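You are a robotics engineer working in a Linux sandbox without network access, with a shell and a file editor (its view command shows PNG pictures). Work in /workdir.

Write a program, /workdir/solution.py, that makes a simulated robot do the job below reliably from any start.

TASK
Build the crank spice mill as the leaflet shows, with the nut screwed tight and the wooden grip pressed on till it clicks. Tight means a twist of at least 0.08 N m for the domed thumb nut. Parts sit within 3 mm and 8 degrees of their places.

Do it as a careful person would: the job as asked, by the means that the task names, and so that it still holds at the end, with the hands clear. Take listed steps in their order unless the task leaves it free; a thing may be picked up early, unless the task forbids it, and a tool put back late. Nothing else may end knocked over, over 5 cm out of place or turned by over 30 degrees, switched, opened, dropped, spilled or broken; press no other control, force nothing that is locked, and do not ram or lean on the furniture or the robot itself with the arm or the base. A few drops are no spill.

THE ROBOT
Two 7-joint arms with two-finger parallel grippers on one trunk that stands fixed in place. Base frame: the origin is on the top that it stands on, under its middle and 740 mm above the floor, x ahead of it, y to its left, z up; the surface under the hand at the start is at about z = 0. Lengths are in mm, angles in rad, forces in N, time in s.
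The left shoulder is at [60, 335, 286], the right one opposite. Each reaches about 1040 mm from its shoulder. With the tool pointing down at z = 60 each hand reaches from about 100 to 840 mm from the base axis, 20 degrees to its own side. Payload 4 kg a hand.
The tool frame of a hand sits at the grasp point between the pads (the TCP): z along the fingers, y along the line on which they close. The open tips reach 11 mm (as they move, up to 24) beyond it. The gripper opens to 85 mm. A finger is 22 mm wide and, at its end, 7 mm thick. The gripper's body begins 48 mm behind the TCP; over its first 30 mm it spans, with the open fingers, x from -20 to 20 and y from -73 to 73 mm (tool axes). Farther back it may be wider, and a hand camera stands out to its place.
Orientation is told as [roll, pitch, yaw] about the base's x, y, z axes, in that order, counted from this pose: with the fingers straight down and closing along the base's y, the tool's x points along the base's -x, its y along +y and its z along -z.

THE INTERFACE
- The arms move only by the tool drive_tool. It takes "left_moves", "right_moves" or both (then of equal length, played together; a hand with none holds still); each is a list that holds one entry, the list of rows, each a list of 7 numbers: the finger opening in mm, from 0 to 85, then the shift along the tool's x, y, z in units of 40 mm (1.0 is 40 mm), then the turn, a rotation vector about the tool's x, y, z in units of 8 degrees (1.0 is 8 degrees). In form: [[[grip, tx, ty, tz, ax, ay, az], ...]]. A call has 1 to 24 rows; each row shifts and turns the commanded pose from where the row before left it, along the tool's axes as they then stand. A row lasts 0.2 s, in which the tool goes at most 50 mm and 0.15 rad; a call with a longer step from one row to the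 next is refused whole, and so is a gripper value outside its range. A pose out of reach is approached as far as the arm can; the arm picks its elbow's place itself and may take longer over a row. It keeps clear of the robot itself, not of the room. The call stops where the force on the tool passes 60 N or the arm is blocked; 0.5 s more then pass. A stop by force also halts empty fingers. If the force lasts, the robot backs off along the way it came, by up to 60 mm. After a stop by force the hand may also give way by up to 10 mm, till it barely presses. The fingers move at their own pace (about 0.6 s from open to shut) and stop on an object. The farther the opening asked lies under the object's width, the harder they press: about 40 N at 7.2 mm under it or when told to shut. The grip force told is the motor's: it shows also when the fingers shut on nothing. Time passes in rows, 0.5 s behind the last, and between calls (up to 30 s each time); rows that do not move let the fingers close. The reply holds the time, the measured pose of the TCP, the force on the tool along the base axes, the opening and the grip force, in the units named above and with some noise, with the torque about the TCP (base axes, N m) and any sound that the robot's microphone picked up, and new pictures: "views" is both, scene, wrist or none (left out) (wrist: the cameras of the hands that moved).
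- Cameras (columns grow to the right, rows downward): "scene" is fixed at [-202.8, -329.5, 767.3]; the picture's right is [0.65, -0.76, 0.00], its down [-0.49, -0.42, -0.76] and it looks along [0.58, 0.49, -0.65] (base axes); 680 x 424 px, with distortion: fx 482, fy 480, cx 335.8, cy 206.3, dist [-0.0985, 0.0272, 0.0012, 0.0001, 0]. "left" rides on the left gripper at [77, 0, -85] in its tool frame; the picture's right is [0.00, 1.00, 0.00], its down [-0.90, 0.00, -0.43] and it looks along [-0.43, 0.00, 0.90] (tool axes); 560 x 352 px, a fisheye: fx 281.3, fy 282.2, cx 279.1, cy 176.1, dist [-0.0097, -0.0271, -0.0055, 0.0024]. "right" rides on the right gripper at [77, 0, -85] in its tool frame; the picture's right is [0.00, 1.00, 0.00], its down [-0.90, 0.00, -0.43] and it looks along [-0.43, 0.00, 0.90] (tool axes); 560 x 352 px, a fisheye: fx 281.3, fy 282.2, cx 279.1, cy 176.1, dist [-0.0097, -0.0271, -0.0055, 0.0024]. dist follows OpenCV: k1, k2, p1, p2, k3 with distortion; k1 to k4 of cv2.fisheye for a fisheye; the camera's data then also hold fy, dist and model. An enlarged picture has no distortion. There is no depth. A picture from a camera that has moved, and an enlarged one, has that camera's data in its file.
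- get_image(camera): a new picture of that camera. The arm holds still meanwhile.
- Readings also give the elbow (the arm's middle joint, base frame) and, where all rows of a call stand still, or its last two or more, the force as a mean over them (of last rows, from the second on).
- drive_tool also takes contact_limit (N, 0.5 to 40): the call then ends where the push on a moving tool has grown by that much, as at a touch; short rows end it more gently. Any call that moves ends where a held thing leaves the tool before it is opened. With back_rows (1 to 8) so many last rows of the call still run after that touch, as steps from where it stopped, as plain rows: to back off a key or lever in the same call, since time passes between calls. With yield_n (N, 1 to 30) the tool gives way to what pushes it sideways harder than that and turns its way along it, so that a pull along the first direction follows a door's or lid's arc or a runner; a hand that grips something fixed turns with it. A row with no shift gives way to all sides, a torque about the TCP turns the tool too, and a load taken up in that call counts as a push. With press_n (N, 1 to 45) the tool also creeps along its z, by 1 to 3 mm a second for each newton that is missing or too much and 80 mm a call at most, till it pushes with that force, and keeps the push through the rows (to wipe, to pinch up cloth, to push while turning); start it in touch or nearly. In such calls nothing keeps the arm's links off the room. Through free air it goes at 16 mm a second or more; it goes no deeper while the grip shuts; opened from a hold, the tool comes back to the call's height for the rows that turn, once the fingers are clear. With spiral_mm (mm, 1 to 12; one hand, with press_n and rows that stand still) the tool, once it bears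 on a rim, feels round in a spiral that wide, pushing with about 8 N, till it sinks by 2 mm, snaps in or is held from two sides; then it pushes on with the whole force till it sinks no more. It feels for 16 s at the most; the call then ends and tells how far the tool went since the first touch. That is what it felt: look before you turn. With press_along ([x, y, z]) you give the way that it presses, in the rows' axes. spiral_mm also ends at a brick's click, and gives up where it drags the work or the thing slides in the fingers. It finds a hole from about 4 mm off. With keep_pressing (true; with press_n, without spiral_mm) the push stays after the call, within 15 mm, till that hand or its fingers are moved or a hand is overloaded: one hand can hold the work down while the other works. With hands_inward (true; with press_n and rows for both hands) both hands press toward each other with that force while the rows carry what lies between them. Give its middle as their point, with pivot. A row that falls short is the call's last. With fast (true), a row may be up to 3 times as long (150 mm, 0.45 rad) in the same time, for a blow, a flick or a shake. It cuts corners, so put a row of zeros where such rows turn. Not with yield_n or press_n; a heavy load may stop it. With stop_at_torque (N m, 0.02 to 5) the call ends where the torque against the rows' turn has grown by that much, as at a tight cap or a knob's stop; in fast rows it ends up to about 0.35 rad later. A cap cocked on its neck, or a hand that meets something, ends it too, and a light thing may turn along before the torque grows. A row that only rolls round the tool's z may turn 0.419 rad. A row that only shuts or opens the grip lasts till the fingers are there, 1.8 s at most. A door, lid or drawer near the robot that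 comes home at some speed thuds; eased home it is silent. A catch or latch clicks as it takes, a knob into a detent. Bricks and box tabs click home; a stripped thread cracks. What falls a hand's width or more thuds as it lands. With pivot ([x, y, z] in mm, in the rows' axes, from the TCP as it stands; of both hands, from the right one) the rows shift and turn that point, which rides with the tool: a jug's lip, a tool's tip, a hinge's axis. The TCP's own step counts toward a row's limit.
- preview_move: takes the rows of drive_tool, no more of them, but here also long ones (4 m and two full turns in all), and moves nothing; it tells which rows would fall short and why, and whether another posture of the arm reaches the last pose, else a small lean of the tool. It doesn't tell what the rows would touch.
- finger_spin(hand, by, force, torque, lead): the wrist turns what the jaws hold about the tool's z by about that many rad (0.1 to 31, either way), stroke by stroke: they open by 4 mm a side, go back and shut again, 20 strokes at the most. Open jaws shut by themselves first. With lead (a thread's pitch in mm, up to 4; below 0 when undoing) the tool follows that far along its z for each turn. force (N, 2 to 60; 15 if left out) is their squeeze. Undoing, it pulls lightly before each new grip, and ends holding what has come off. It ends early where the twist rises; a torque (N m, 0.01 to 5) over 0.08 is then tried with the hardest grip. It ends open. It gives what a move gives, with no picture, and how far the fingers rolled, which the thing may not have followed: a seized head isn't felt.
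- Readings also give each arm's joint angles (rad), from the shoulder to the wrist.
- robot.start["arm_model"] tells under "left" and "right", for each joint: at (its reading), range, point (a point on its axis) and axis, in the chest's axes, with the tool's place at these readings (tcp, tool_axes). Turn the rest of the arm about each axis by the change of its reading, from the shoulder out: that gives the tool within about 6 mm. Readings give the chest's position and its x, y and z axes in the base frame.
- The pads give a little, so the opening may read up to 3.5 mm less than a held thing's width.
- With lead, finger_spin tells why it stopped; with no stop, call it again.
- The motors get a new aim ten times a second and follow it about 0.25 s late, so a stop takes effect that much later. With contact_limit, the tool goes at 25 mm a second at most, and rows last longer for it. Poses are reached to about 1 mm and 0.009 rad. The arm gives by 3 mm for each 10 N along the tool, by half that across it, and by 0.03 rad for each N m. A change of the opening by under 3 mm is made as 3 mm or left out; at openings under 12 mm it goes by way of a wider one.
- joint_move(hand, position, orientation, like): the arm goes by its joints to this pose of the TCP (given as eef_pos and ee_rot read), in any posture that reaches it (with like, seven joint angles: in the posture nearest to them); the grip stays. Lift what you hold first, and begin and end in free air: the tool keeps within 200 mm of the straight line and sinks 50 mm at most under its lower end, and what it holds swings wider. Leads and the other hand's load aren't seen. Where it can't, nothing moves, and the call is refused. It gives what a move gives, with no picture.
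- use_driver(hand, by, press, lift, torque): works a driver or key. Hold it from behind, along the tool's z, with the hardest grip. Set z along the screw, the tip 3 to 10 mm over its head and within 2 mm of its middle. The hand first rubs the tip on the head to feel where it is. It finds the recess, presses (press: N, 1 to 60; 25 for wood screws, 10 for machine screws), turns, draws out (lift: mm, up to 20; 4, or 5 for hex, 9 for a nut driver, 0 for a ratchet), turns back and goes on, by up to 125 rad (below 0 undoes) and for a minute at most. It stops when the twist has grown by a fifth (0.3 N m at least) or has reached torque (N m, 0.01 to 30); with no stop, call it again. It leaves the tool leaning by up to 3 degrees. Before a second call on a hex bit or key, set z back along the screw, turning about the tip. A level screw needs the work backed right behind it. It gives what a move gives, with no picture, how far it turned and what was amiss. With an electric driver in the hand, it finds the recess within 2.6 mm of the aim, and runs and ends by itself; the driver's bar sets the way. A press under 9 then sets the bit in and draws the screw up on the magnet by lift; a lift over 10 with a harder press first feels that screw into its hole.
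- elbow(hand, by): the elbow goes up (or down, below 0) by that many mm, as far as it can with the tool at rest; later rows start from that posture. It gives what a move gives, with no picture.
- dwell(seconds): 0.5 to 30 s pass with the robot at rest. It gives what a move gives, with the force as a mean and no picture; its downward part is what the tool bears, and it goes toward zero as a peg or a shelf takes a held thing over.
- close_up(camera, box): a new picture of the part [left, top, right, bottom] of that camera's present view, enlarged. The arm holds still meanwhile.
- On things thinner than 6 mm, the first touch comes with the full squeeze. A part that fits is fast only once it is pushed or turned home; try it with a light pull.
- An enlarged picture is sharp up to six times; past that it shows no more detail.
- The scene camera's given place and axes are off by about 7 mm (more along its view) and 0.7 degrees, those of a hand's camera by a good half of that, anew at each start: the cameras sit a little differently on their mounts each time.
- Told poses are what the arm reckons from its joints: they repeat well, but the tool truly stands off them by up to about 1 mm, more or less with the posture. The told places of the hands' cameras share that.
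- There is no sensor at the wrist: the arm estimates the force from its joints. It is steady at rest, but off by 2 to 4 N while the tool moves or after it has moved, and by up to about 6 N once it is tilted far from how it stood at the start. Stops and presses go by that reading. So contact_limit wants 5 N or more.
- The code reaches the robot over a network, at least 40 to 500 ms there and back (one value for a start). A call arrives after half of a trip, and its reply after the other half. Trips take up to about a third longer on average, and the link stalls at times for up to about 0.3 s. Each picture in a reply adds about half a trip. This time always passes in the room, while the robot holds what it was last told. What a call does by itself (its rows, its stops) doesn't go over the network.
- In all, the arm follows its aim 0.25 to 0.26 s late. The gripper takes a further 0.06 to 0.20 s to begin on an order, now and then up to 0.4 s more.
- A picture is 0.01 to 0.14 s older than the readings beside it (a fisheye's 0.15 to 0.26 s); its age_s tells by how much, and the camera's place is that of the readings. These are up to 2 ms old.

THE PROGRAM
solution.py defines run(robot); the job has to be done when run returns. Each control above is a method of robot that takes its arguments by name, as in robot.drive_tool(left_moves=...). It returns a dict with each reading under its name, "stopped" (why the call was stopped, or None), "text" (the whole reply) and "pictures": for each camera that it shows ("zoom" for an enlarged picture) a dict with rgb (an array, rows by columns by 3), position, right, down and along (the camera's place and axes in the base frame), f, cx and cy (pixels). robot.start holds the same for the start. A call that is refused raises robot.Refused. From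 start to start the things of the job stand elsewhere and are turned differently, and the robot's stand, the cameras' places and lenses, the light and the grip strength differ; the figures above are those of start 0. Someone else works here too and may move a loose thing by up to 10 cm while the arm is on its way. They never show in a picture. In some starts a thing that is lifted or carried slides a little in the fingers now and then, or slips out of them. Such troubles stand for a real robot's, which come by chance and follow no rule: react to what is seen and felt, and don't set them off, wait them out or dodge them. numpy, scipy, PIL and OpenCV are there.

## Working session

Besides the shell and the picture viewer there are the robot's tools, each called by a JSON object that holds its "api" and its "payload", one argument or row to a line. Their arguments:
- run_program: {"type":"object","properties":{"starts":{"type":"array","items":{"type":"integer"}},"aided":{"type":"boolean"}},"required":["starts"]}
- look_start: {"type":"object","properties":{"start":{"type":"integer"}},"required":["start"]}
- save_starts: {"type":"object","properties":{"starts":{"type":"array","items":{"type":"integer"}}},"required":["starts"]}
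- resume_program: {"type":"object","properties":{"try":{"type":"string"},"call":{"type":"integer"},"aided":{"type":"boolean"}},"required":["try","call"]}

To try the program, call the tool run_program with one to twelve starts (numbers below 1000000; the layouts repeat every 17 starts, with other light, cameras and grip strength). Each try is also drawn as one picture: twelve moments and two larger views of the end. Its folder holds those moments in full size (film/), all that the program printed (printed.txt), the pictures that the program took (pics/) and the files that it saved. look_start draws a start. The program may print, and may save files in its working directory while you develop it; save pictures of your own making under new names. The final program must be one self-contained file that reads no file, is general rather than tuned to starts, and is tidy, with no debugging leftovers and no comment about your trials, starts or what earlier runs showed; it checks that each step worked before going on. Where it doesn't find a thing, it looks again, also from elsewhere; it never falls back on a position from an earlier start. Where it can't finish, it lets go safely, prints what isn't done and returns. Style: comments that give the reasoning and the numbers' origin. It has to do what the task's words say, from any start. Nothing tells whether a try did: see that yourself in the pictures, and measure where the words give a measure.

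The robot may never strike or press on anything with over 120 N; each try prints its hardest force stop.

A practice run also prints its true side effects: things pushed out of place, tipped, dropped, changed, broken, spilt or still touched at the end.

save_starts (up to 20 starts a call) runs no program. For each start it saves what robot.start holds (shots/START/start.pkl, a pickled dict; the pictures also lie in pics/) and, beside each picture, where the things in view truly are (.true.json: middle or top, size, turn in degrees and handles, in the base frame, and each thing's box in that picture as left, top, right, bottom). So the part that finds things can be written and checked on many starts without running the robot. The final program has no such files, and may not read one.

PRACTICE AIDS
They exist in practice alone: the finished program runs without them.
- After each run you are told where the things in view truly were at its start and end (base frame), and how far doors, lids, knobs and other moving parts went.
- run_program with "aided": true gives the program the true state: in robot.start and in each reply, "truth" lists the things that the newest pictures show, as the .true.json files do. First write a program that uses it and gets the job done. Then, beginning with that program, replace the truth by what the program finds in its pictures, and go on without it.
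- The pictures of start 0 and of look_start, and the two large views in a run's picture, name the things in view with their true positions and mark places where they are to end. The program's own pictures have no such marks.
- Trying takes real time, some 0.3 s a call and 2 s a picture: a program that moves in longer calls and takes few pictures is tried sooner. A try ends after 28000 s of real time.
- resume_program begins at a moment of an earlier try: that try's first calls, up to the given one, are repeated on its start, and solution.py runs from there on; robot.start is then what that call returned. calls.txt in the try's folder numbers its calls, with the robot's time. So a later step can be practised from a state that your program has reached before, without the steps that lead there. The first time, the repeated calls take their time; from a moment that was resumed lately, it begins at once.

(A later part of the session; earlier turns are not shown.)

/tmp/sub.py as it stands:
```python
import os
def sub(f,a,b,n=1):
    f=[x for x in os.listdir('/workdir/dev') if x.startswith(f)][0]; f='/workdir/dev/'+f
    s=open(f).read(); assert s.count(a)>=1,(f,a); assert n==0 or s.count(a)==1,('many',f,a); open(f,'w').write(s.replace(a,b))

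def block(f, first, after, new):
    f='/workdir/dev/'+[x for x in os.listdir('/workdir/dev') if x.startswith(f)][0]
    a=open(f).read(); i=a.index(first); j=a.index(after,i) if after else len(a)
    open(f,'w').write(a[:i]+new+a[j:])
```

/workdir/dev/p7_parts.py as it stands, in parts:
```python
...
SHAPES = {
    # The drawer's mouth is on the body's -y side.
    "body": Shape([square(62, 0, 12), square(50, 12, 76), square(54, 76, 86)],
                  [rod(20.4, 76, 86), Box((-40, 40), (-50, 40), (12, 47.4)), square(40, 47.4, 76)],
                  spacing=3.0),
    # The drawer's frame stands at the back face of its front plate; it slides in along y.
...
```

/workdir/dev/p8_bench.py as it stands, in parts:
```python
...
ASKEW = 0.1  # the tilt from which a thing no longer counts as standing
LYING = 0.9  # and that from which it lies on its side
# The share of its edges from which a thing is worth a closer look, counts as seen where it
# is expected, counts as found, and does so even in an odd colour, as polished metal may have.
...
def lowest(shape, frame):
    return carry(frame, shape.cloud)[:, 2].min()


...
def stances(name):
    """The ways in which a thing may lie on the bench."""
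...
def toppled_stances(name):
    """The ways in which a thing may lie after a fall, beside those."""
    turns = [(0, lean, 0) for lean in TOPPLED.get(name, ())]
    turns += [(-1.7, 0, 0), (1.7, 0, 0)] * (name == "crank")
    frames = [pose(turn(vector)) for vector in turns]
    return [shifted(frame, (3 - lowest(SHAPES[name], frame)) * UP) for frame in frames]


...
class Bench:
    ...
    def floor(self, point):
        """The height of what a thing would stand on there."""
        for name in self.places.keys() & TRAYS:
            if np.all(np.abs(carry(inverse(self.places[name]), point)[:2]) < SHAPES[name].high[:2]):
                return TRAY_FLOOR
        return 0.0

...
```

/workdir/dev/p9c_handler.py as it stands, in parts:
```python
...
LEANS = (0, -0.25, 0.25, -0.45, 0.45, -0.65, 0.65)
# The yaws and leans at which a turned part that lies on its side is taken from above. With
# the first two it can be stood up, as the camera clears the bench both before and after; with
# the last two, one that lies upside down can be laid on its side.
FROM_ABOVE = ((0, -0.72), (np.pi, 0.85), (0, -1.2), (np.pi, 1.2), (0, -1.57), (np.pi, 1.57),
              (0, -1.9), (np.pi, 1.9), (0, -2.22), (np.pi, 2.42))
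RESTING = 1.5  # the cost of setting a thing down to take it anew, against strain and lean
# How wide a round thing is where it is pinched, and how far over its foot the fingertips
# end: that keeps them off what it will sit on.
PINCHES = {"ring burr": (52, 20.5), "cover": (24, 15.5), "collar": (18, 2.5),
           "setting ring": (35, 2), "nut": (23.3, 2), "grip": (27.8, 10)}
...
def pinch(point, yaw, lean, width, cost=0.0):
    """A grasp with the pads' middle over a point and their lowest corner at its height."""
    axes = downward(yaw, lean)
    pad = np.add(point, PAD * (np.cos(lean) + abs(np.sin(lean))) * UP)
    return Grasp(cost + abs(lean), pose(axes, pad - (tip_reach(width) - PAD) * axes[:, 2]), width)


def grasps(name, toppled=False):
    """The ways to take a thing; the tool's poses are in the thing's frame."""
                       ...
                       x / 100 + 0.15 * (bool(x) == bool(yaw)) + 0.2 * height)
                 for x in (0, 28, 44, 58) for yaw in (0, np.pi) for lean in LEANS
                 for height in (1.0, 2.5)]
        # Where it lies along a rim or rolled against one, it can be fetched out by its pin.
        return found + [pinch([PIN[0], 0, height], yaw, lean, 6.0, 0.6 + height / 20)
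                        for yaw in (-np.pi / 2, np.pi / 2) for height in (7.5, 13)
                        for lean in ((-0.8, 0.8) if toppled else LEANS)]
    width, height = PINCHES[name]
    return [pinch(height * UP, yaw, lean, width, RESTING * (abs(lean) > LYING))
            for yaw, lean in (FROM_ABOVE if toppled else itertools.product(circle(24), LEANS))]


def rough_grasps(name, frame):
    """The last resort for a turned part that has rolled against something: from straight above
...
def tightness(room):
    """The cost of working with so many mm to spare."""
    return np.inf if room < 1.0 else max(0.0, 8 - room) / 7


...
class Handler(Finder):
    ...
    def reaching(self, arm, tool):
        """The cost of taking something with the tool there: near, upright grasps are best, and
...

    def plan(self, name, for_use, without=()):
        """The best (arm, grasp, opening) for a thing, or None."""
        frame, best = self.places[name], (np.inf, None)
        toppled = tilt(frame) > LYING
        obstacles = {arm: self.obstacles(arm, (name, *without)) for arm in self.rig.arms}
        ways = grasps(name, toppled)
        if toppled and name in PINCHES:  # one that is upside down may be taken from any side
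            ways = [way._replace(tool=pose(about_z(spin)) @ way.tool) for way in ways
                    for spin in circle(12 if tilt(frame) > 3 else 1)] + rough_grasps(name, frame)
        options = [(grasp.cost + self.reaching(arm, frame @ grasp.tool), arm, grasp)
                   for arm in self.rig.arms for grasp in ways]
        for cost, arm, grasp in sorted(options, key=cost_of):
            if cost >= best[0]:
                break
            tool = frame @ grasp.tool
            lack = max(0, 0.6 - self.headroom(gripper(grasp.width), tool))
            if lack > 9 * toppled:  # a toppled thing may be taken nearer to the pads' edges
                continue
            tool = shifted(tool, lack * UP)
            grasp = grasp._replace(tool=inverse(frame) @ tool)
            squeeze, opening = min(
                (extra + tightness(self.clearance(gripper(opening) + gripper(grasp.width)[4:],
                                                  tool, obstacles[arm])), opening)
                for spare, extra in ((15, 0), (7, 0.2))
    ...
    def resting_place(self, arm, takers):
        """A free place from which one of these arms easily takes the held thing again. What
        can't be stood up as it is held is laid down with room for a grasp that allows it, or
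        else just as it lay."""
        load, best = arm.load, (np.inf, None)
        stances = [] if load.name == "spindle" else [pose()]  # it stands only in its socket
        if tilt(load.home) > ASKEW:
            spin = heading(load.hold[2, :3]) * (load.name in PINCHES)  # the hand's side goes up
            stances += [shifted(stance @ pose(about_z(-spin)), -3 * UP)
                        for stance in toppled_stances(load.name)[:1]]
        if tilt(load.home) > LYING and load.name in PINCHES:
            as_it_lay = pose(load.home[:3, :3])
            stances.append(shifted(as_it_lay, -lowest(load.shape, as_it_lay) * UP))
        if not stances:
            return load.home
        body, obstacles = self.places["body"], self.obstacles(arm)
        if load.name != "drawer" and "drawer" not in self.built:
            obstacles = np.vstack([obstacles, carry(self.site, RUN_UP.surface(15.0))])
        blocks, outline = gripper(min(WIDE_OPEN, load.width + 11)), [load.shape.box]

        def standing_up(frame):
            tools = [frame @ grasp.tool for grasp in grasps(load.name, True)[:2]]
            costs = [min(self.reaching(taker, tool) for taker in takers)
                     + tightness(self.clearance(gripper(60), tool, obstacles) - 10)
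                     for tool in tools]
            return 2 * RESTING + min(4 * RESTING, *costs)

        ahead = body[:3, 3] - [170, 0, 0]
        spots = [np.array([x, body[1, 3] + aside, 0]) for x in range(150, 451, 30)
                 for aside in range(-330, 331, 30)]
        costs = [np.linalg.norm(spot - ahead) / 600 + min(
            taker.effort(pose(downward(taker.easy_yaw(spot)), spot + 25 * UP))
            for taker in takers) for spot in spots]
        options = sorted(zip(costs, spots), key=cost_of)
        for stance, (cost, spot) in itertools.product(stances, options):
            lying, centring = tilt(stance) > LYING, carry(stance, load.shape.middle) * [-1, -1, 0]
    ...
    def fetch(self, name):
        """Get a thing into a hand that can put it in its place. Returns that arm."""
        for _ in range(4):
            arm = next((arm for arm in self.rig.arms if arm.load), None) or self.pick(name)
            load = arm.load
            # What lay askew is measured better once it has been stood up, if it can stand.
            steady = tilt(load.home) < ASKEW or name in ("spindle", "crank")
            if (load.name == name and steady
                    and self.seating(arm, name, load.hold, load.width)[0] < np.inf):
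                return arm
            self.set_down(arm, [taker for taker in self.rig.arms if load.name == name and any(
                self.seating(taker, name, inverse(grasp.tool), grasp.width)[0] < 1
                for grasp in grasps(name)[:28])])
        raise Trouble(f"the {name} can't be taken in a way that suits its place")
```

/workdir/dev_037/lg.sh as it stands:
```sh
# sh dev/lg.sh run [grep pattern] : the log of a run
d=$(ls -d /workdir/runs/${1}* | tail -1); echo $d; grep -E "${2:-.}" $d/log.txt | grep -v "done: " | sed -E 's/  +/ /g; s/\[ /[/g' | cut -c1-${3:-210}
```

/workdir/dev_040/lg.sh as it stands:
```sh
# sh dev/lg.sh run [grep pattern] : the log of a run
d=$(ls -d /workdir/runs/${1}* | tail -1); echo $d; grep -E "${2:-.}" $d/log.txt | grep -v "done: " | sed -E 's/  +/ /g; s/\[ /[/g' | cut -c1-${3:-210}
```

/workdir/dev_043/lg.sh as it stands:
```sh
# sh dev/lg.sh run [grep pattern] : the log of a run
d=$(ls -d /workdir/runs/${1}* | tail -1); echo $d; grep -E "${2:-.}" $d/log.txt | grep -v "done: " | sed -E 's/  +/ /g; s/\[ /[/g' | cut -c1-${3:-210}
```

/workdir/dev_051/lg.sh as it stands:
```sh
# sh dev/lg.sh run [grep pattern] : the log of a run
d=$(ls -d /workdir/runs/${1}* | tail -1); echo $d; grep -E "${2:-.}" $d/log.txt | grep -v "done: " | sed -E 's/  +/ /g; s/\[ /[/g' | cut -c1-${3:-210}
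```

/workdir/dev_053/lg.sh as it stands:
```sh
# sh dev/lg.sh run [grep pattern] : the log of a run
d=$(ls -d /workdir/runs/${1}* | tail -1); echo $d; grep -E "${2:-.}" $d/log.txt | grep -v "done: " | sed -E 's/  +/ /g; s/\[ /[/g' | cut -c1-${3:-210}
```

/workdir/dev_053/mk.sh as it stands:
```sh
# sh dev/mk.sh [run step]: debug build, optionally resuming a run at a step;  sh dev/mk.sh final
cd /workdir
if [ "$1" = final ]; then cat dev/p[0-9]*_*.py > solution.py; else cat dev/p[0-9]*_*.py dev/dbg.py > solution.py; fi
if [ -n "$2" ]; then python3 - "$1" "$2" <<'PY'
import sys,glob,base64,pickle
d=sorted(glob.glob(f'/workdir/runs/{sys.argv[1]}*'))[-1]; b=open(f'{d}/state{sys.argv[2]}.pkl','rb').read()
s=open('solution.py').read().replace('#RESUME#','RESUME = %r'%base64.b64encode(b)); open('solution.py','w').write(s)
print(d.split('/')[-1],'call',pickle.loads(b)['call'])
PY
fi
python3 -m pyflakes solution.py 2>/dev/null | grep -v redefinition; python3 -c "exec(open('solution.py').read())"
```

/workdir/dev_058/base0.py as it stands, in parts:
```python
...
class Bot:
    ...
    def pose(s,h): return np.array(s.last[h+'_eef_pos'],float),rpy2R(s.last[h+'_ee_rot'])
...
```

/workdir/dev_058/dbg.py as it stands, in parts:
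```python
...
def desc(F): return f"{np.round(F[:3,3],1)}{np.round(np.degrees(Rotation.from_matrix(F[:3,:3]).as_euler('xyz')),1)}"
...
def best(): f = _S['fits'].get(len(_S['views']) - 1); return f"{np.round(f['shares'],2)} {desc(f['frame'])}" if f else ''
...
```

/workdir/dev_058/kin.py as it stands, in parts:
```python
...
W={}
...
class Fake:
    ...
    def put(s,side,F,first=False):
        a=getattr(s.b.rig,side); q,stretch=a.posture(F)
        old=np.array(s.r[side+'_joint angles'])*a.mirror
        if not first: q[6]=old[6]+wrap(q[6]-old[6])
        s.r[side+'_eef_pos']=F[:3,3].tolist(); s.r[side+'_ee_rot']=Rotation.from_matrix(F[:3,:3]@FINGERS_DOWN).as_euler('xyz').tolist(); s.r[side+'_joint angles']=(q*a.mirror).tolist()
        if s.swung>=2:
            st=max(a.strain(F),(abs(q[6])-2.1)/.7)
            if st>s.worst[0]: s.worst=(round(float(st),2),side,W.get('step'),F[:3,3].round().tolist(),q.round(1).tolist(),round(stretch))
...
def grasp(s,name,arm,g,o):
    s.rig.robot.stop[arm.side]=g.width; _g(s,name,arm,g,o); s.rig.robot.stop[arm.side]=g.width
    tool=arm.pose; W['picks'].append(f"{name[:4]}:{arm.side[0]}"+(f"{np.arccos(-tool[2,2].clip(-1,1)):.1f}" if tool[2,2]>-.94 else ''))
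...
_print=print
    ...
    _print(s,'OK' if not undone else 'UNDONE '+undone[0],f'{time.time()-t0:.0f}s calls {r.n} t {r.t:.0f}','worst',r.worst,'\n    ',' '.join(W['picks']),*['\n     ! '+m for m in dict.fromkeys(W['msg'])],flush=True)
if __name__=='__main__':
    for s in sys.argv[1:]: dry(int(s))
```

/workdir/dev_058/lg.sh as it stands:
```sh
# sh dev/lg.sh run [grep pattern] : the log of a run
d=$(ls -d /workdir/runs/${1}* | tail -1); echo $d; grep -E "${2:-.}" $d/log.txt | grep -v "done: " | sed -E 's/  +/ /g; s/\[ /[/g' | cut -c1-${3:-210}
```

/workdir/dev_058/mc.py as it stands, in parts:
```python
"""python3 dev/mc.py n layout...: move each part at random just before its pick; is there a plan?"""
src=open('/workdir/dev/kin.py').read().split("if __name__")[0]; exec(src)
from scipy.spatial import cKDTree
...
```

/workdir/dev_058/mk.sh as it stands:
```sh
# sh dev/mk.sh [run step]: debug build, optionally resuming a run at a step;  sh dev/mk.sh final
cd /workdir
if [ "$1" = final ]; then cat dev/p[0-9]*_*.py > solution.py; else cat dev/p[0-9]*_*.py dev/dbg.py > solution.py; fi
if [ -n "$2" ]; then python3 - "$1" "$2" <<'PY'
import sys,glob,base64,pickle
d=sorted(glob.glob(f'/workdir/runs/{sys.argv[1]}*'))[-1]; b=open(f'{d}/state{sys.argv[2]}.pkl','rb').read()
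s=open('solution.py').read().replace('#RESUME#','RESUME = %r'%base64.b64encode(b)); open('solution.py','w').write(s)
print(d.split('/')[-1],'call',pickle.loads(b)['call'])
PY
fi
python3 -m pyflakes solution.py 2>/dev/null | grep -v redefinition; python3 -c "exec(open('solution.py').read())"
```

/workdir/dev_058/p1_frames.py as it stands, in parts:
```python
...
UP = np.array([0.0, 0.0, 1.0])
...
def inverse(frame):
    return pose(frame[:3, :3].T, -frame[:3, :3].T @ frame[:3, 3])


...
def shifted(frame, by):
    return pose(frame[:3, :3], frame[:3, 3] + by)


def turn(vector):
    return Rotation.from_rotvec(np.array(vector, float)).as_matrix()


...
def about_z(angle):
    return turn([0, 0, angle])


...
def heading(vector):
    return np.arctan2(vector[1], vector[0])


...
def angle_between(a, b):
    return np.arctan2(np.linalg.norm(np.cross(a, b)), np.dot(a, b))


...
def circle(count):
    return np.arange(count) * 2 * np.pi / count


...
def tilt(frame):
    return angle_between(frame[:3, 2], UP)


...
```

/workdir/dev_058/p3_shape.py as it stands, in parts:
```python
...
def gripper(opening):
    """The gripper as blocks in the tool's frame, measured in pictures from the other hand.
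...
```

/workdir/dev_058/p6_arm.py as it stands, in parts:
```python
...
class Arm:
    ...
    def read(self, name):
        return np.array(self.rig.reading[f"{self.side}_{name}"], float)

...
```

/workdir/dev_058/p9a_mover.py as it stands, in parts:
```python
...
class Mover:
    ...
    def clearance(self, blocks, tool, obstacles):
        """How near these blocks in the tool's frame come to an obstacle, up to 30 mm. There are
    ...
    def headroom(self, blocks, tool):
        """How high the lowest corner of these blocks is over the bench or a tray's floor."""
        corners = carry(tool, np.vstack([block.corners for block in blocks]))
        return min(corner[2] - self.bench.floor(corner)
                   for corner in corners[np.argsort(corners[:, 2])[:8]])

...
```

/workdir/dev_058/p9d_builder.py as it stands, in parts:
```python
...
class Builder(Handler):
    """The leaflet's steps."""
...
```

{"api": "resume_program", "payload": {
  "try": "059_start144",
  "call": 257,
  "aided": true
}}

```text
start 144: the program ran to its end; ended at 1343 s after 285 calls; force stops 0; side effects: none; picture: runs/061_start144/film.png
truly, at the start (base frame, mm): mill body middle [345.0, 169.0, 43.0], turned 67.0 degrees; grounds drawer middle [296.0, 380.0, 24.0], turned -90.0 degrees; ring burr middle [186.0, 423.0, 15.0], turned -162.0 degrees; burr spindle middle [476.0, 380.0, 78.0], turned -90.0 degrees; brass hopper middle [406.0, 480.0, 29.0], turned -90.0 degrees; hopper cover middle [296.0, -5.0, 17.0], turned -90.0 degrees; spacer collar middle [401.0, 20.0, 10.0], turned -90.0 degrees; setting ring middle [401.0, -35.0, 9.0], turned -90.0 degrees; crank arm middle [495.0, -104.0, 24.0], turned -117.0 degrees; domed thumb nut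 middle [401.0, -93.0, 14.0], turned -90.0 degrees; crank grip middle [187.0, -123.0, 17.0], turned 171.0 degrees; crank tray middle [376.0, -35.0, 7.0], turned -90.0 degrees; burr tray middle [376.0, 430.0, 8.0], turned -90.0 degrees; leaflet middle [644.0, 204.0, 133.0], turned -90.0 degrees
truly, at the end (base frame, mm): mill body middle [401.0, 169.0, 43.0], turned -90.0 degrees; grounds drawer middle [381.0, 169.0, 32.0], turned -90.0 degrees; ring burr middle [401.0, 168.0, 83.0], turned 0.0 degrees; burr spindle middle [476.0, 380.0, 78.0], turned -90.0 degrees; brass hopper middle [406.0, 480.0, 29.0], turned -90.0 degrees; hopper cover middle [296.0, -5.0, 17.0], turned -90.0 degrees; spacer collar middle [401.0, 20.0, 10.0], turned -90.0 degrees; setting ring middle [401.0, -35.0, 9.0], turned -90.0 degrees; crank arm middle [495.0, -104.0, 24.0], turned -117.0 degrees; domed thumb nut middle [401.0, -93.0, 14.0], turned -90.0 degrees; crank grip middle [187.0, -123.0, 17.0], turned 171.0 degrees; crank tray middle [376.0, -35.0, 7.0], turned -90.0 degrees; leaflet middle [644.0, 204.0, 133.0], turned -90.0 degrees; burr tray middle [376.0, 430.0, 8.0], turned -90.0 degrees
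trouble: the ring burr can't be taken in a way that suits its place
trouble: the ring burr can't be taken in a way that suits its place
gave up seeking
```

```bash
cd /workdir; sh dev/lg.sh 061_start144 . 150 | grep -v 'inspect.*body\|crank \[\|check\|lower' | head -50
```

```text
/workdir/runs/061_start144
[236 v0 535s] STEP 3 real 365s
[242 v3 554s] inspect left ring burr True [0.58 0.52 0.51] [262.1 194.3 28.9][179.9 0.7 -5.2] TRUE d[0.1 -0.3 1.1] yaw 109 tilt 180
[242 v3 554s] grasp ring burr left cost 3.92 [259.4 188.7 23.5][179.1 41. -115.3] open 67 strain 0.0
[251 v5 582s] held ring burr w 50.4 [0.39] [262.1 196.4 28.5][-179.9 -0. 5.2] J [-1.1 0.8 0.2 2.2 -0.8 0.9 0. ] TRUE d[-1.1 -2.4 1.5] yaw 109 tilt 180
[256 v6 607s] release ring burr [210. 199.3 30. ][179.9 0.1 5.2] J [-1.2 0.8 0.3 2.3 -0.8 0.9 0.1]
[266 v9 636s] inspect left ring burr True [0.66 0.51 0.64] [210.6 199.7 28.8][179.6 0. -16.3] TRUE d[-0.6 0.4 1.2] yaw 109 tilt 180
[266 v9 636s] grasp ring burr left cost 3.92 [213.1 194. 23.1][180. 41.3 -65.9] open 67 strain 0.0
[279 v11 666s] held ring burr w 51.6 [0.65] [210.7 198.9 29.9][-180. 0.3 84.2] J [-0.8 0.9 0.2 2. -0.3 1. 0.1] TRUE d[-0.7 0.2 0.1] yaw 109 tilt 180
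[284 v12 691s] release ring burr [210.4 139.4 29.9][179.8 0.1 54.2] J [-1.1 0.9 0.3 1.9 -0.5 1.1 0.1]
[293 v15 707s] inspect left ring burr True [0.66 0.57 0.49] [210.4 139.6 29. ][-179.5 0.6 -53.8] TRUE d[-0.4 0.2 1. ] yaw 79 tilt 180
[293 v15 707s] grasp ring burr left cost 3.92 [207.9 134.1 23.2][179.6 41.5 -114.9] open 67 strain 0.0
[306 v17 736s] held ring burr w 50.4 [0.65] [209.9 139.2 30. ][179.9 -0.1 -54.6] J [-1.2 0.9 0.3 2.1 -0.7 1. 0. ] TRUE d[0.1 0.8 -0. ] yaw 79 tilt 180
[311 v18 761s] release ring burr [210.1 199. 30.1][179.9 -0.1 -54.6] J [-1.2 0.9 0.2 2.2 -0.7 0.9 0.1]
[321 v21 792s] inspect left ring burr True [0.67 0.49 0.64] [211. 199.7 28.9][179.9 0.4 48.7] TRUE d[0. 0.4 1.1] yaw 79 tilt 180
[321 v21 792s] grasp ring burr left cost 3.92 [209.9 193.6 23.1][-180. 41.3 -100.3] open 67 strain 0.0
[330 v23 819s] held ring burr w 52.1 [0.66] [210.5 198.9 29.9][179.9 0.2 79.6] J [-1.1 0.9 0.2 2.2 -0.6 0.9 0.1] TRUE d[0.5 1.1 0.1] yaw 79 tilt 180
[336 v24 848s] release ring burr [150.1 139.2 29.5][-179.7 0.1 -160.2] J [-0.3 0.9 0.1 2.3 0.6 0.7 0.1]
[338 v24 851s] trouble: the ring burr can't be taken in a way that suits its place
[338 v24 851s] at fetch < put_on < stack < attempt [('left', '[184.4 151.4 54.5][-179.1 43.1 20.5]', 63.6), ('right', '[389.8 -308.1 245.1][-179.9 0.3
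[350 v29 876s] inspect left ring burr True [0.6 0.46 0.56] [150.2 139. 29.3][-179.3 -0.1 159.7] TRUE d[-0.1 0.2 0.7] yaw -161 tilt 180
[350 v29 876s] grasp ring burr left cost 3.92 [156.1 137.2 23.1][180. 41.3 -16.5] open 67 strain 0.0
[357 v31 899s] held ring burr w 51.6 [0.66] [150.6 138.6 29.7][179.9 0. 103.8] J [-0.7 0.9 -0. 2.1 0.4 0.9 0.1] TRUE d[-0.6 0.4 0.3] yaw -161 tilt 180
[362 v32 926s] release ring burr [240.7 259. 29.9][179.9 0.1 13.9] J [-1.2 0.8 -0. 2.3 -0.7 0.7 0. ]
[370 v35 942s] inspect left ring burr True [0.61 0.52 0.5 ] [241.1 259.4 29. ][-179.7 0.8 -29.5] TRUE d[0. 0.5 1. ] yaw 109 tilt 180
[370 v35 942s] grasp ring burr left cost 3.92 [241.9 253.5 23.3][179.4 42.1 -82.2] open 67 strain 0.0
[382 v37 968s] held ring burr w 50.9 [0.58] [239.5 261.2 28.7][-179.8 1. -51.2] J [-0.9 0.8 -0. 2.2 -0.4 0.8 -0.1] TRUE d[0.6 -1.4 1.3] yaw 110 tilt 1
[387 v38 994s] release ring burr [179.5 138.5 30.1][-179.6 1.2 -81.5] J [-1.3 0.9 0.2 2. -0.5 1. -0. ]
[399 v41 1022s] inspect right ring burr True [0.68 0.49 0.55] [180.1 139.5 29.6][-179.9 0.5 66. ] TRUE d[-0. 0.7 0.4] yaw 80 tilt 180
[399 v41 1022s] grasp ring burr right cost 3.92 [184.7 135.3 23.1][180. 41.3 -41.6] open 67 strain 0.0
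[409 v43 1048s] held ring burr w 52.1 [0.65] [180.6 138.8 30.7][179.5 0.4 79.5] J [0.7 0.9 -0.3 1.9 -1. 0.6 -0.6] TRUE d[-0.8 0.4 -0.7] yaw 80 tilt 18
[417 v44 1089s] release ring burr [165.1 109.7 25.8][85.1 31.4 -92.6] J [0.8 1.1 -0.3 1.4 -0.5 1.2 2.5]
[428 v47 1111s] inspect right ring burr True [0.51 0.49 0.62] [169.9 105.4 17.6][71.7 1. -86.5] TRUE d[0.3 0.5 0.7] yaw -104 tilt 72
[428 v47 1111s] grasp ring burr right cost 2.7 [136.5 103.2 37.7][180. -3. 3.9] open 67 strain 0.0
[441 v49 1141s] held ring burr w 49.9 [0.41] [169.1 105.7 17.8][-3.5 71.6 -177.9] J [1.7 0.7 0.3 1.9 -0.3 0.6 -1.1] TRUE d[1.1 0.7 0.5] yaw -104 tilt 
[447 v50 1177s] release ring burr [137.2 -35. 20. ][-3.7 71.6 -28. ] J [0.9 0.6 -0.3 2.3 0.3 0.3 1.2]
[449 v50 1180s] trouble: the ring burr can't be taken in a way that suits its place
[449 v50 1180s] at fetch < put_on < stack < attempt [('left', '[296.3 559.9 245.2][179.8 0. 44.3]', 62.4), ('right', '[171.6 -49.1 82.8][-179.5 -3.4 1
[466 v55 1219s] inspect right ring burr True [0.64 0.69 0.54] [137.8 -34.6 18.8][31.4 67.6 9.2] TRUE d[0.2 -0.5 -0.7] yaw 48 tilt 71
[466 v55 1219s] grasp ring burr right cost 0.85 [172.1 -50.1 39.1][180. 22.3 -24.2] open 67 strain 0.0
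[477 v57 1244s] held ring burr w 49.9 [0.81] [137.7 -34.9 18.4][-0.3 70.9 -24.4] J [0.5 0.7 -0.4 2.3 -0.4 0.4 -0.9] TRUE d[0.3 -0.3 -0.3] yaw 48 tilt 
[482 v58 1258s] release ring burr [240.6 169.3 0.5][0. -0.2 0.1] J [1.8 1. 0.2 1.7 1. 0.9 -2.5]
[494 v61 1290s] inspect right ring burr True [0.79 0.69 0.69] [240.7 169.2 0. ][0. 0. 1.4] TRUE d[0.3 -0.2 0. ] yaw 45 tilt 0
[494 v61 1290s] grasp ring burr right cost 0.0 [240.7 169.2 40.8][180. 0. 105.] open 67 strain 0.0
[504 v63 1317s] held ring burr w 52.1 [0.76] [240.7 168.8 0.4][-0. -0.3 0.1] J [1.3 0.8 0.1 1.5 -0.1 0.8 0.7] TRUE d[0.4 0.4 0.1] yaw 45 tilt 0
[508 v65 1323s] entry [0.64] [401.3 169.5 0. ][0. 0. -90.9] TRUE d[0.7 -0.5 -0. ] yaw -90 tilt 0
[516 v65 1336s] dipped [0 0 0] [399.8 166.6 83.1][0.1 -0.2 -45.1] F [-1.2 -0.4 -1.3] body [400.3 167.8 0. ][0. 0. -90.9]
[517 v65 1341s] release ring burr [400. 167.9 67.9][0.2 -0.2 -45.2] J [1.1 0.9 0.3 1.2 -0.2 1.1 0.2]
```

```bash
cd /workdir; cat > /tmp/rp.py <<'E'
import sys; sys.argv=['x']
src=open('/workdir/dev/kin.py').read().split("if __name__")[0]; exec(src)
st=pickle.load(open('/workdir/runs/059_start144/state3.pkl','rb'))
r=Fake(pickle.load(open('/workdir/shots/8/start.pkl','rb'))); b=r.b=Builder(r)
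b.places.update(st['places']); b.built.extend(st['built']); b.site=st['site']; b.middle=st['middle']
for a in b.rig.arms:
    d=st['arms'][a.side]; a.mount=d['mount']; b.parks[a]=d['park']; r.put(a.side,d['park'],True); a.aim=d['park']
name='ring burr'; b.places.pop(name)
frame=pose(turn([0,np.pi,0]),[210,199,30.])
for arm in b.rig.arms:
  for g in grasps(name,True)[-2:]:
    load=types.SimpleNamespace(name=name,shape=SHAPES[name],home=frame,hold=inverse(g.tool),width=52)
    st_=shifted(toppled_stances(name)[0],-3*UP); n=0; hs=[]; best=[]
    for x in range(150,451,60):
      for y in range(-160,500,60):
        for yaw in circle(12):
            F=pose(about_z(yaw),[x,y,0])@st_; tool=F@inverse(load.hold)
            c=b.reaching(arm,tool)
            if c<np.inf: n+=1; hs.append(b.headroom(gripper(63),tool)); best.append(round(c,2))
    _print(arm.side,round(g.cost,2),'before',round(b.headroom(gripper(52),frame@g.tool),1),'feasible',n,'headroom',np.round(np.unique(np.round(hs)),1),sorted(best)[:3])
    arm.load=load; _print(desc(b.resting_place(arm,b.rig.arms))); arm.load=None
E
OMP_NUM_THREADS=1 python3 /tmp/rp.py; grep -n "def gripper" -A22 dev/p6*.py dev/p3*.py | head -50
```

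```text
left 3.72 before -8.0 feasible 500 headroom [ 8. 12.] [np.float64(0.17), np.float64(0.17), np.float64(0.17)]
[194.96 139.14  24.66] [  0.    85.94 180.  ]
left 3.92 before -5.0 feasible 83 headroom [ 8. 12.] [np.float64(1.37), np.float64(1.38), np.float64(1.41)]
dev/p3_shape.py:196:def gripper(opening):
dev/p3_shape.py-197-    """The gripper as blocks in the tool's frame, measured in pictures from the other hand.
dev/p3_shape.py-198-    First come the wrist, the block behind it and the camera, which its own camera can't see."""
dev/p3_shape.py-199-    tip, half = tip_reach(opening), opening / 2
dev/p3_shape.py-200-    blocks = [Box((-44, 44), (-44, 44), (-340, -98)), Box((-70, -35), (-19, 19), (-130, -83)),
dev/p3_shape.py-201-              Box((35, 98), (-22, 22), (-130, -82)), Box((-20, 20), (-43, 43), (-100, -48))]
dev/p3_shape.py-202-    # The links, as (inner y, outer y, z) from the finger back to the palm.
dev/p3_shape.py-203-    links = np.linspace((half, half + 32, tip - 42),
dev/p3_shape.py-204-                        (0, 63 + 0.1 * opening, -70 - 0.3 * opening), 5)
dev/p3_shape.py-205-    for side in (-1, 1):
dev/p3_shape.py-206-        blocks += [Box((-11, 11), (side * half, side * (half + 7)), (tip - 38, tip)),
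dev/p3_shape.py-207-                   Box((-8, 8), (side * half, side * (half + 14)), (tip - 45, tip - 6))]
dev/p3_shape.py-208-        for lower, upper in zip(links, links[1:]):
dev/p3_shape.py-209-            blocks.append(Box((-16, 16), (side * upper[0], side * max(lower[1], upper[1])),
dev/p3_shape.py-210-                              (lower[2], upper[2])))
dev/p3_shape.py-211-    return blocksTraceback (most recent call last):
  File "/tmp/rp.py", line 21, in <module>
    arm.load=load; _print(desc(b.resting_place(arm,b.rig.arms))); arm.load=None
                               ~~~~~~~~~~~~~~~^^^^^^^^^^^^^^^^
  File "/workdir/dev/p9c_handler.py", line 353, in resting_place
    raise Trouble(f"there is no room to set the {load.name} down")
Trouble: there is no room to set the ring burr down
```

```bash
cd /workdir; cat > /tmp/e4.py <<'E'
exec(open('/tmp/sub.py').read())
sub('p9c','''# the last two, one that lies upside down can be laid on its side.''','''# the last, one that lies upside down can be laid on its side.''')
sub('p9c','(0, -2.22), (np.pi, 2.42))','(0, -2.22))')
sub('p9c','''            tools = [frame @ grasp.tool for grasp in grasps(load.name, True)[:2]]
''','''            ways, rests = grasps(load.name, True), 2
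            ways, rests = (ways[-1:], 6) if tilt(frame) > INVERTED else (ways[:2], 2)
            tools = [frame @ grasp.tool for grasp in ways]
'''.replace("            ways, rests = grasps(load.name, True), 2\n","            ways = grasps(load.name, True)\n"))
sub('p9c','''            return 2 * RESTING + min(4 * RESTING, *costs)''','''            return rests * RESTING + min(4 * RESTING, *costs)''')
sub('p9c','circle(12 if tilt(frame) > 3 else 1)] + rough_grasps(name, frame)','circle(12 if tilt(frame) > INVERTED else 1)]\n            ways += rough_grasps(name, frame)')
sub('p8','''LYING = 0.9  # and that from which it lies on its side
''','''LYING, INVERTED = 0.9, 3.0  # and those from which it lies on its side, and upside down
''')
sub('p9c','''        for _ in range(4):
            arm = next(''','''        for _ in range(5):
            arm = next(''')
E
python3 /tmp/e4.py
cat > /tmp/rp.py <<'E'
import sys; sys.argv=['x']
src=open('/workdir/dev/kin.py').read().split("if __name__")[0]; exec(src)
st=pickle.load(open('/workdir/runs/059_start144/state3.pkl','rb'))
W.update(T={},msg=[],picks=[])
for name,lean,at in (('ring burr',np.pi,(262,194)),('ring burr',np.pi,(105,49)),('ring burr',np.pi,(300,420)),('nut',np.pi,(200,-100)),('nut',2.55,(250,100)),('grip',np.pi,(250,0)),('grip',2.31,(220,250))):
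    r=Fake(pickle.load(open('/workdir/shots/8/start.pkl','rb'))); b=r.b=Builder(r)
    b.places.update(st['places']); b.built.extend(st['built']); b.site=st['site']; b.middle=st['middle']
    for a in b.rig.arms:
        d=st['arms'][a.side]; a.mount=d['mount']; b.parks[a]=d['park']; r.put(a.side,d['park'],True); a.aim=d['park']
    F=pose(about_z(1.)@turn([0,lean,0]),[*at,0]); F=shifted(F,(b.bench.floor(F[:3,3])-lowest(SHAPES[name],F))*UP); b.places[name]=F; out=[]
    for k in range(5):
        F=b.places[name]
        if tilt(F)<ASKEW: break
        p=b.plan(name,True)
        if p is None: out.append('noplan'); break
        arm,g,o=p; b.places.pop(name); b.tried.append((arm,F@g.tool))
        arm.load=types.SimpleNamespace(name=name,shape=SHAPES[name],home=F,hold=inverse(g.tool),width=g.width)
        G=b.resting_place(arm,b.rig.arms); arm.load=None
        if tilt(G)>ASKEW: G=pose(about_z(heading(G[:3,2]) if tilt(G)<3 else 2.)@turn([0,tilt(G),0]),G[:3,3])
        b.places[name]=G; out.append(f'{arm.side[0]} {g.cost:.1f} -> {G[:2,3].round()} {tilt(G):.2f}')
    _print(name,round(lean,2),at,out,flush=True)
E
OMP_NUM_THREADS=1 python3 /tmp/rp.py
```

```text
ring burr 3.14 (262, 194) ['r 6.5 -> [150. 139.] 3.14', 'r 3.7 -> [223. 132.] 1.50', 'l 3.4 -> [143.   6.] 1.50', 'r 0.8 -> [210. 169.] 0.00']
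ring burr 3.14 (105, 49) ['r 8.2 -> [210. 169.] 3.14', 'r 3.7 -> [165.  79.] 1.50', 'l 3.4 -> [143.   6.] 1.50', 'r 0.8 -> [150. 139.] 0.00']
ring burr 3.14 (300, 420) ['r 3.7 -> [223. 132.] 1.50', 'r 3.1 -> [165.  49.] 1.50', 'l 0.8 -> [210. 184.] 1.50', 'l 0.8 -> [150. 154.] 1.50', 'l 0.8 -> [277. 212.] 1.50']
nut 3.14 (200, -100) ['l 7.5 -> [270. 169.] 3.14', 'r 6.5 -> [210. 169.] 3.14', 'r 3.7 -> [180. 229.] 3.14', 'r 3.7 -> [150. 139.] 3.14', 'r 3.7 -> [150. 139.] 3.14']
nut 2.55 (250, 100) ['l 6.5 -> [150.  44.] 2.55', 'r 6.5 -> [246. 139.] 2.55', 'r 3.4 -> [140. 109.] 1.57', 'l 0.8 -> [360. -71.] 0.00']
grip 3.14 (250, 0) ['l 7.0 -> [270. 169.] 3.14', 'r 6.5 -> [210. 169.] 3.14', 'r 3.7 -> [150. 199.] 3.14', 'r 3.7 -> [150. 139.] 3.14', 'r 3.7 -> [150. 139.] 3.14']
grip 2.31 (220, 250) ['l 3.1 -> [136.  27.] 1.48', 'l 0.8 -> [ 180. -101.] 0.00']
```

```bash
cd /workdir; cat > /tmp/e5.py <<'E'
exec(open('/tmp/sub.py').read())
block('p9c','# The yaws and leans at which a turned part','RESTING = 1.5','''# The yaws and leans at which a turned part that lies on its side is taken from above. With
# the first two it can be stood up, as the camera clears the bench both before and after; with
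# the last two, one that lies upside down can be laid on its side. At a yaw of pi the wrist
# ends close to its limit, and few places are left to set the thing down.
FROM_ABOVE = ((0, -0.72), (np.pi, 0.85), (0, -1.2), (np.pi, 1.2), (0, -1.57), (np.pi, 1.57),
              (0, -1.9), (np.pi, 1.9), (0, -2.22), (np.pi, 2.42))
''')
sub('p9c','''    return [pinch(height * UP, yaw, lean, width, RESTING * (abs(lean) > LYING))
''','''    return [pinch(height * UP, yaw, lean, width, RESTING * (abs(lean) > LYING) + toppled * yaw / 3)
''')
block('p9c','''        if tilt(load.home) > ASKEW:
            spin''','''        if not stances:''','''        if tilt(load.home) > ASKEW:
            spin = heading(load.hold[2, :3]) * (load.name in PINCHES)  # the hand's side goes up
            stances += [shifted(stance @ pose(about_z(-spin)), -3 * UP)
                        for k, stance in enumerate(toppled_stances(load.name))
                        if k == 0 or 2 < tilt(stance) < tilt(load.home) - 0.3]
        if tilt(load.home) > LYING and load.name in PINCHES:
            as_it_lay = pose(load.home[:3, :3])
            stances.append(shifted(as_it_lay, -lowest(load.shape, as_it_lay) * UP))
''')
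block('p9c','''        def standing_up(frame):''','''        ahead = body''','''        def standing_up(frame):
            ways = grasps(load.name, True)
            costs = [min(self.reaching(taker, tool) for taker in takers) + k
                     + tightness(self.clearance(gripper(60), tool, obstacles) - 10)
                     for k, grasp in enumerate(ways[-2:] if tilt(frame) > 2 else ways[:2])
                     for tool in [frame @ grasp.tool]]
            return max(2, 3 * tilt(frame) - 3) * RESTING + min(4 * RESTING, *costs)

''')
E
python3 /tmp/e5.py; sed -i 's/for k in range(5):/for k in range(6):/' /tmp/rp.py; sed -i "s/('grip',2.31,(220,250)))/('grip',2.31,(220,250)),('nut',1.57,(300,-60)),('collar',1.57,(200,300)),('collar',1.57,(330,-100)),('ring burr',1.24,(200,200)),('setting ring',1.57,(250,50)),('grip',1.48,(130,-200)))/" /tmp/rp.py; OMP_NUM_THREADS=1 python3 /tmp/rp.py
```

```text
ring burr 3.14 (262, 194) ['l 5.0 -> [150. 139.] 3.14', 'l 5.0 -> [240. 259.] 3.14', 'l 5.0 -> [180. 199.] 3.14', 'l 5.0 -> [150.  79.] 3.14', 'l 5.0 -> [150.  79.] 3.14', 'r 5.0 -> [193. 162.] 1.50']
ring burr 3.14 (105, 49) ['l 5.0 -> [150. 109.] 3.14', 'l 5.0 -> [150. 139.] 3.14', 'l 5.0 -> [210. 169.] 3.14', 'l 5.0 -> [240. 229.] 3.14', 'l 5.0 -> [210. 169.] 3.14', 'r 3.7 -> [165.  79.] 1.50']
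ring burr 3.14 (300, 420) ['l 5.0 -> [150.  79.] 3.14', 'l 5.0 -> [150. 139.] 3.14', 'l 5.0 -> [210. 169.] 3.14', 'l 5.0 -> [240. 229.] 3.14', 'l 5.0 -> [210. 169.] 3.14', 'r 3.7 -> [165.  79.] 1.50']
nut 3.14 (200, -100) ['l 7.5 -> [150.  19.] 3.14', 'l 5.0 -> [ 158. -156.] 2.04', 'l 3.7 -> [240. 130.] 2.04', 'l 3.7 -> [180. 100.] 2.04', 'l 3.7 -> [360. 388.] 2.04', 'l 3.4 -> [159. 104.] 1.57']
nut 2.55 (250, 100) ['r 5.0 -> [184. 101.] 2.04', 'l 3.7 -> [240. 130.] 2.04', 'l 3.7 -> [189.  49.] 2.04', 'r 3.4 -> [245. 178.] 1.57', 'l 1.9 -> [360. -71.] 0.00']
Still running in the background as job /tmp/bash_jobs.1000/06674090dd7f (pid 10589).
```

```bash
cd /workdir; kill -- -$(cat /tmp/bash_jobs.1000/06674090dd7f/pid); cat > /tmp/e6.py <<'E'
exec(open('/tmp/sub.py').read())
block('p9c','# The yaws and leans at which a turned part','RESTING = 1.5','''# The yaws and leans at which a turned part that lies on its side is taken from above. With
# the first two it can be stood up, as the camera clears the bench both before and after; with
# the last two, one that lies upside down can be laid on its side.
FROM_ABOVE = ((0, -0.72), (np.pi, 0.85), (0, -1.2), (np.pi, 1.2), (0, -1.57), (np.pi, 1.57),
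              (0, -1.9), (np.pi, 1.9), (0, -2.22), (np.pi, 2.42))
''')
sub('p9c',' + toppled * yaw / 3)',')')
sub('p9c','''                        for k, stance in enumerate(toppled_stances(load.name))
                        if k == 0 or 2 < tilt(stance) < tilt(load.home) - 0.3]
''','''                        for stance in toppled_stances(load.name)[:1]]
''')
block('p9c','''        def standing_up(frame):''','''        ahead = body''','''        def standing_up(frame):
            tools = [frame @ grasp.tool for grasp in grasps(load.name, True)[:2]]
            costs = [min(self.reaching(taker, tool) for taker in takers)
                     + tightness(self.clearance(gripper(60), tool, obstacles) - 10)
                     for tool in tools]
            return 2 * RESTING + min(4 * RESTING, *costs)

''')
sub('p9c','''    def plan(self, name, for_use, without=()):''','''    def repeats(self, arm, tool):
        """How often this hand has already taken the thing at such a lean. If it still lies
        over, the arm has no place where it can stand it up from that grasp."""
        return sum(other is arm and angle_between(tool[2, :3], earlier[2, :3]) < 0.15
                   for other, earlier in self.tried)

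    def plan(self, name, for_use, without=()):''')
sub('p9c','''        options = [(grasp.cost + self.reaching(arm, frame @ grasp.tool), arm, grasp)
                   for arm in self.rig.arms for grasp in ways]
''','''        options = [(grasp.cost + self.reaching(arm, tool)
                    + toppled * RESTING * self.repeats(arm, tool), arm, grasp)
                   for arm in self.rig.arms for grasp in ways for tool in [frame @ grasp.tool]]
''')
E
python3 /tmp/e6.py; sed -i 's/^for name,lean,at in (\(.*\)):$/for name,lean,at in (\1)[int(os.environ["P"])::2]:/' /tmp/rp.py; export OMP_NUM_THREADS=1; (P=0 timeout 500 python3 /tmp/rp.py > /tmp/o0 & P=1 timeout 500 python3 /tmp/rp.py > /tmp/o1; wait); cat /tmp/o0 /tmp/o1
```

```text
ring burr 3.14 (262, 194) ['l 3.9 -> [180. 139.] 3.14', 'r 3.9 -> [180. 169.] 3.14', 'r 3.7 -> [165.  79.] 1.50', 'r 3.1 -> [165.  49.] 1.50', 'l 0.8 -> [210. 184.] 1.50', 'l 2.7 -> [150.  79.] 0.00']
ring burr 3.14 (300, 420) ['l 3.9 -> [150. 139.] 3.14', 'r 3.9 -> [150. 139.] 3.14', 'r 3.7 -> [223. 132.] 1.50', 'l 3.4 -> [143.   6.] 1.50', 'r 0.8 -> [240. 169.] 0.00']
nut 2.55 (250, 100) ['r 3.9 -> [150.  44.] 2.55', 'r 3.9 -> [216. 139.] 2.55', 'r 3.4 -> [140. 109.] 1.57', 'l 0.8 -> [360. -71.] 0.00']
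grip 2.31 (220, 250) ['l 3.1 -> [136.  27.] 1.48', 'r 0.8 -> [240. 169.] 0.00']
collar 1.57 (200, 300) ['noplan']
ring burr 1.24 (200, 200) ['r 0.8 -> [240. 169.] 0.00']
grip 1.48 (130, -200) ['r 0.8 -> [240. 169.] 0.00']
ring burr 3.14 (105, 49) ['l 3.9 -> [180. 169.] 3.14', 'r 3.9 -> [180. 169.] 3.14', 'r 3.7 -> [165.  79.] 1.50', 'r 3.1 -> [165.  49.] 1.50', 'l 0.8 -> [210. 184.] 1.50', 'l 2.7 -> [150.  79.] 0.00']
nut 3.14 (200, -100) ['l 7.5 -> [270. 109.] 3.14', 'l 3.9 -> [270. 229.] 3.14', 'r 3.9 -> [150. 139.] 3.14', 'r 3.7 -> [150. 139.] 3.14', 'l 3.9 -> [240. 259.] 3.14', 'l 3.9 -> [240. 199.] 3.14']
grip 3.14 (250, 0) ['r 3.9 -> [150. 139.] 3.14', 'l 3.9 -> [240. 259.] 3.14', 'l 3.9 -> [240. 199.] 3.14', 'r 6.5 -> [180. 169.] 3.14', 'r 3.7 -> [180. 169.] 3.14', 'r 3.9 -> [180. 169.] 3.14']
nut 1.57 (300, -60) ['noplan']
collar 1.57 (330, -100) ['r 0.8 -> [300. 139.] 0.00']
setting ring 1.57 (250, 50) ['l 7.0 -> [147.  15.] 1.57', 'r 0.8 -> [240. 169.] 0.00']
```

```bash
cd /workdir; cp -r dev dev_062; sh dev/mk.sh final; python3 dev/unused.py; awk 'length>100' solution.py; grep -n "DROPS\|pickle\|open(" solution.py; wc -l solution.py; export OMP_NUM_THREADS=1; (timeout 500 python3 dev/kin.py 0 8 > /tmp/o0 & timeout 500 python3 dev/kin.py 4 13 > /tmp/o1; wait); cat /tmp/o0 /tmp/o1 | cut -c1-220
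```

```text
unused ['run']
seating {'hold', 'name', 'arm', 'width'}
undefined set()
2667 solution.py
0 OK 83s calls 293 t 753 worst (0.57, 'left', 'cover', [353.0, 198.0, 265.0], [-0.4, 0.1, 0.0, 1.9, -0.0, 1.1, -0.1], 432) 
     body:l draw:l draw:r ring:l spin:l hopp:l cove:l coll:l sett:r cran:r0.7 nut:l grip:l nut:l
8 OK 65s calls 307 t 801 worst (0.61, 'left', 'slide_drawer_in', [293.0, 402.0, 164.0], [0.3, 0.1, 0.0, 2.3, 0.0, 0.7, -0.2], 308) 
     body:l draw:l draw:r ring:l0.4 spin:l hopp:l cove:r coll:l sett:r cran:r0.5 nut:l grip:l nut:l
4 OK 71s calls 299 t 776 worst (0.53, 'left', 'slide_drawer_in', [272.0, 304.0, 159.0], [-0.1, 0.1, 0.0, 2.3, 0.0, 0.8, 0.0], 304) 
     body:r draw:l0.4 draw:l ring:l0.4 spin:l hopp:l cove:r coll:r sett:r cran:r nut:r grip:r0.4 nut:r
13 OK 63s calls 300 t 788 worst (0.57, 'left', 'survey', [371.0, 285.0, 250.0], [-0.1, 0.1, 0.0, 2.0, 0.0, 1.1, 0.0], 417) 
     body:l draw:r ring:l spin:l hopp:l cove:r coll:r sett:r cran:r cran:r nut:r grip:r0.4 nut:r
```

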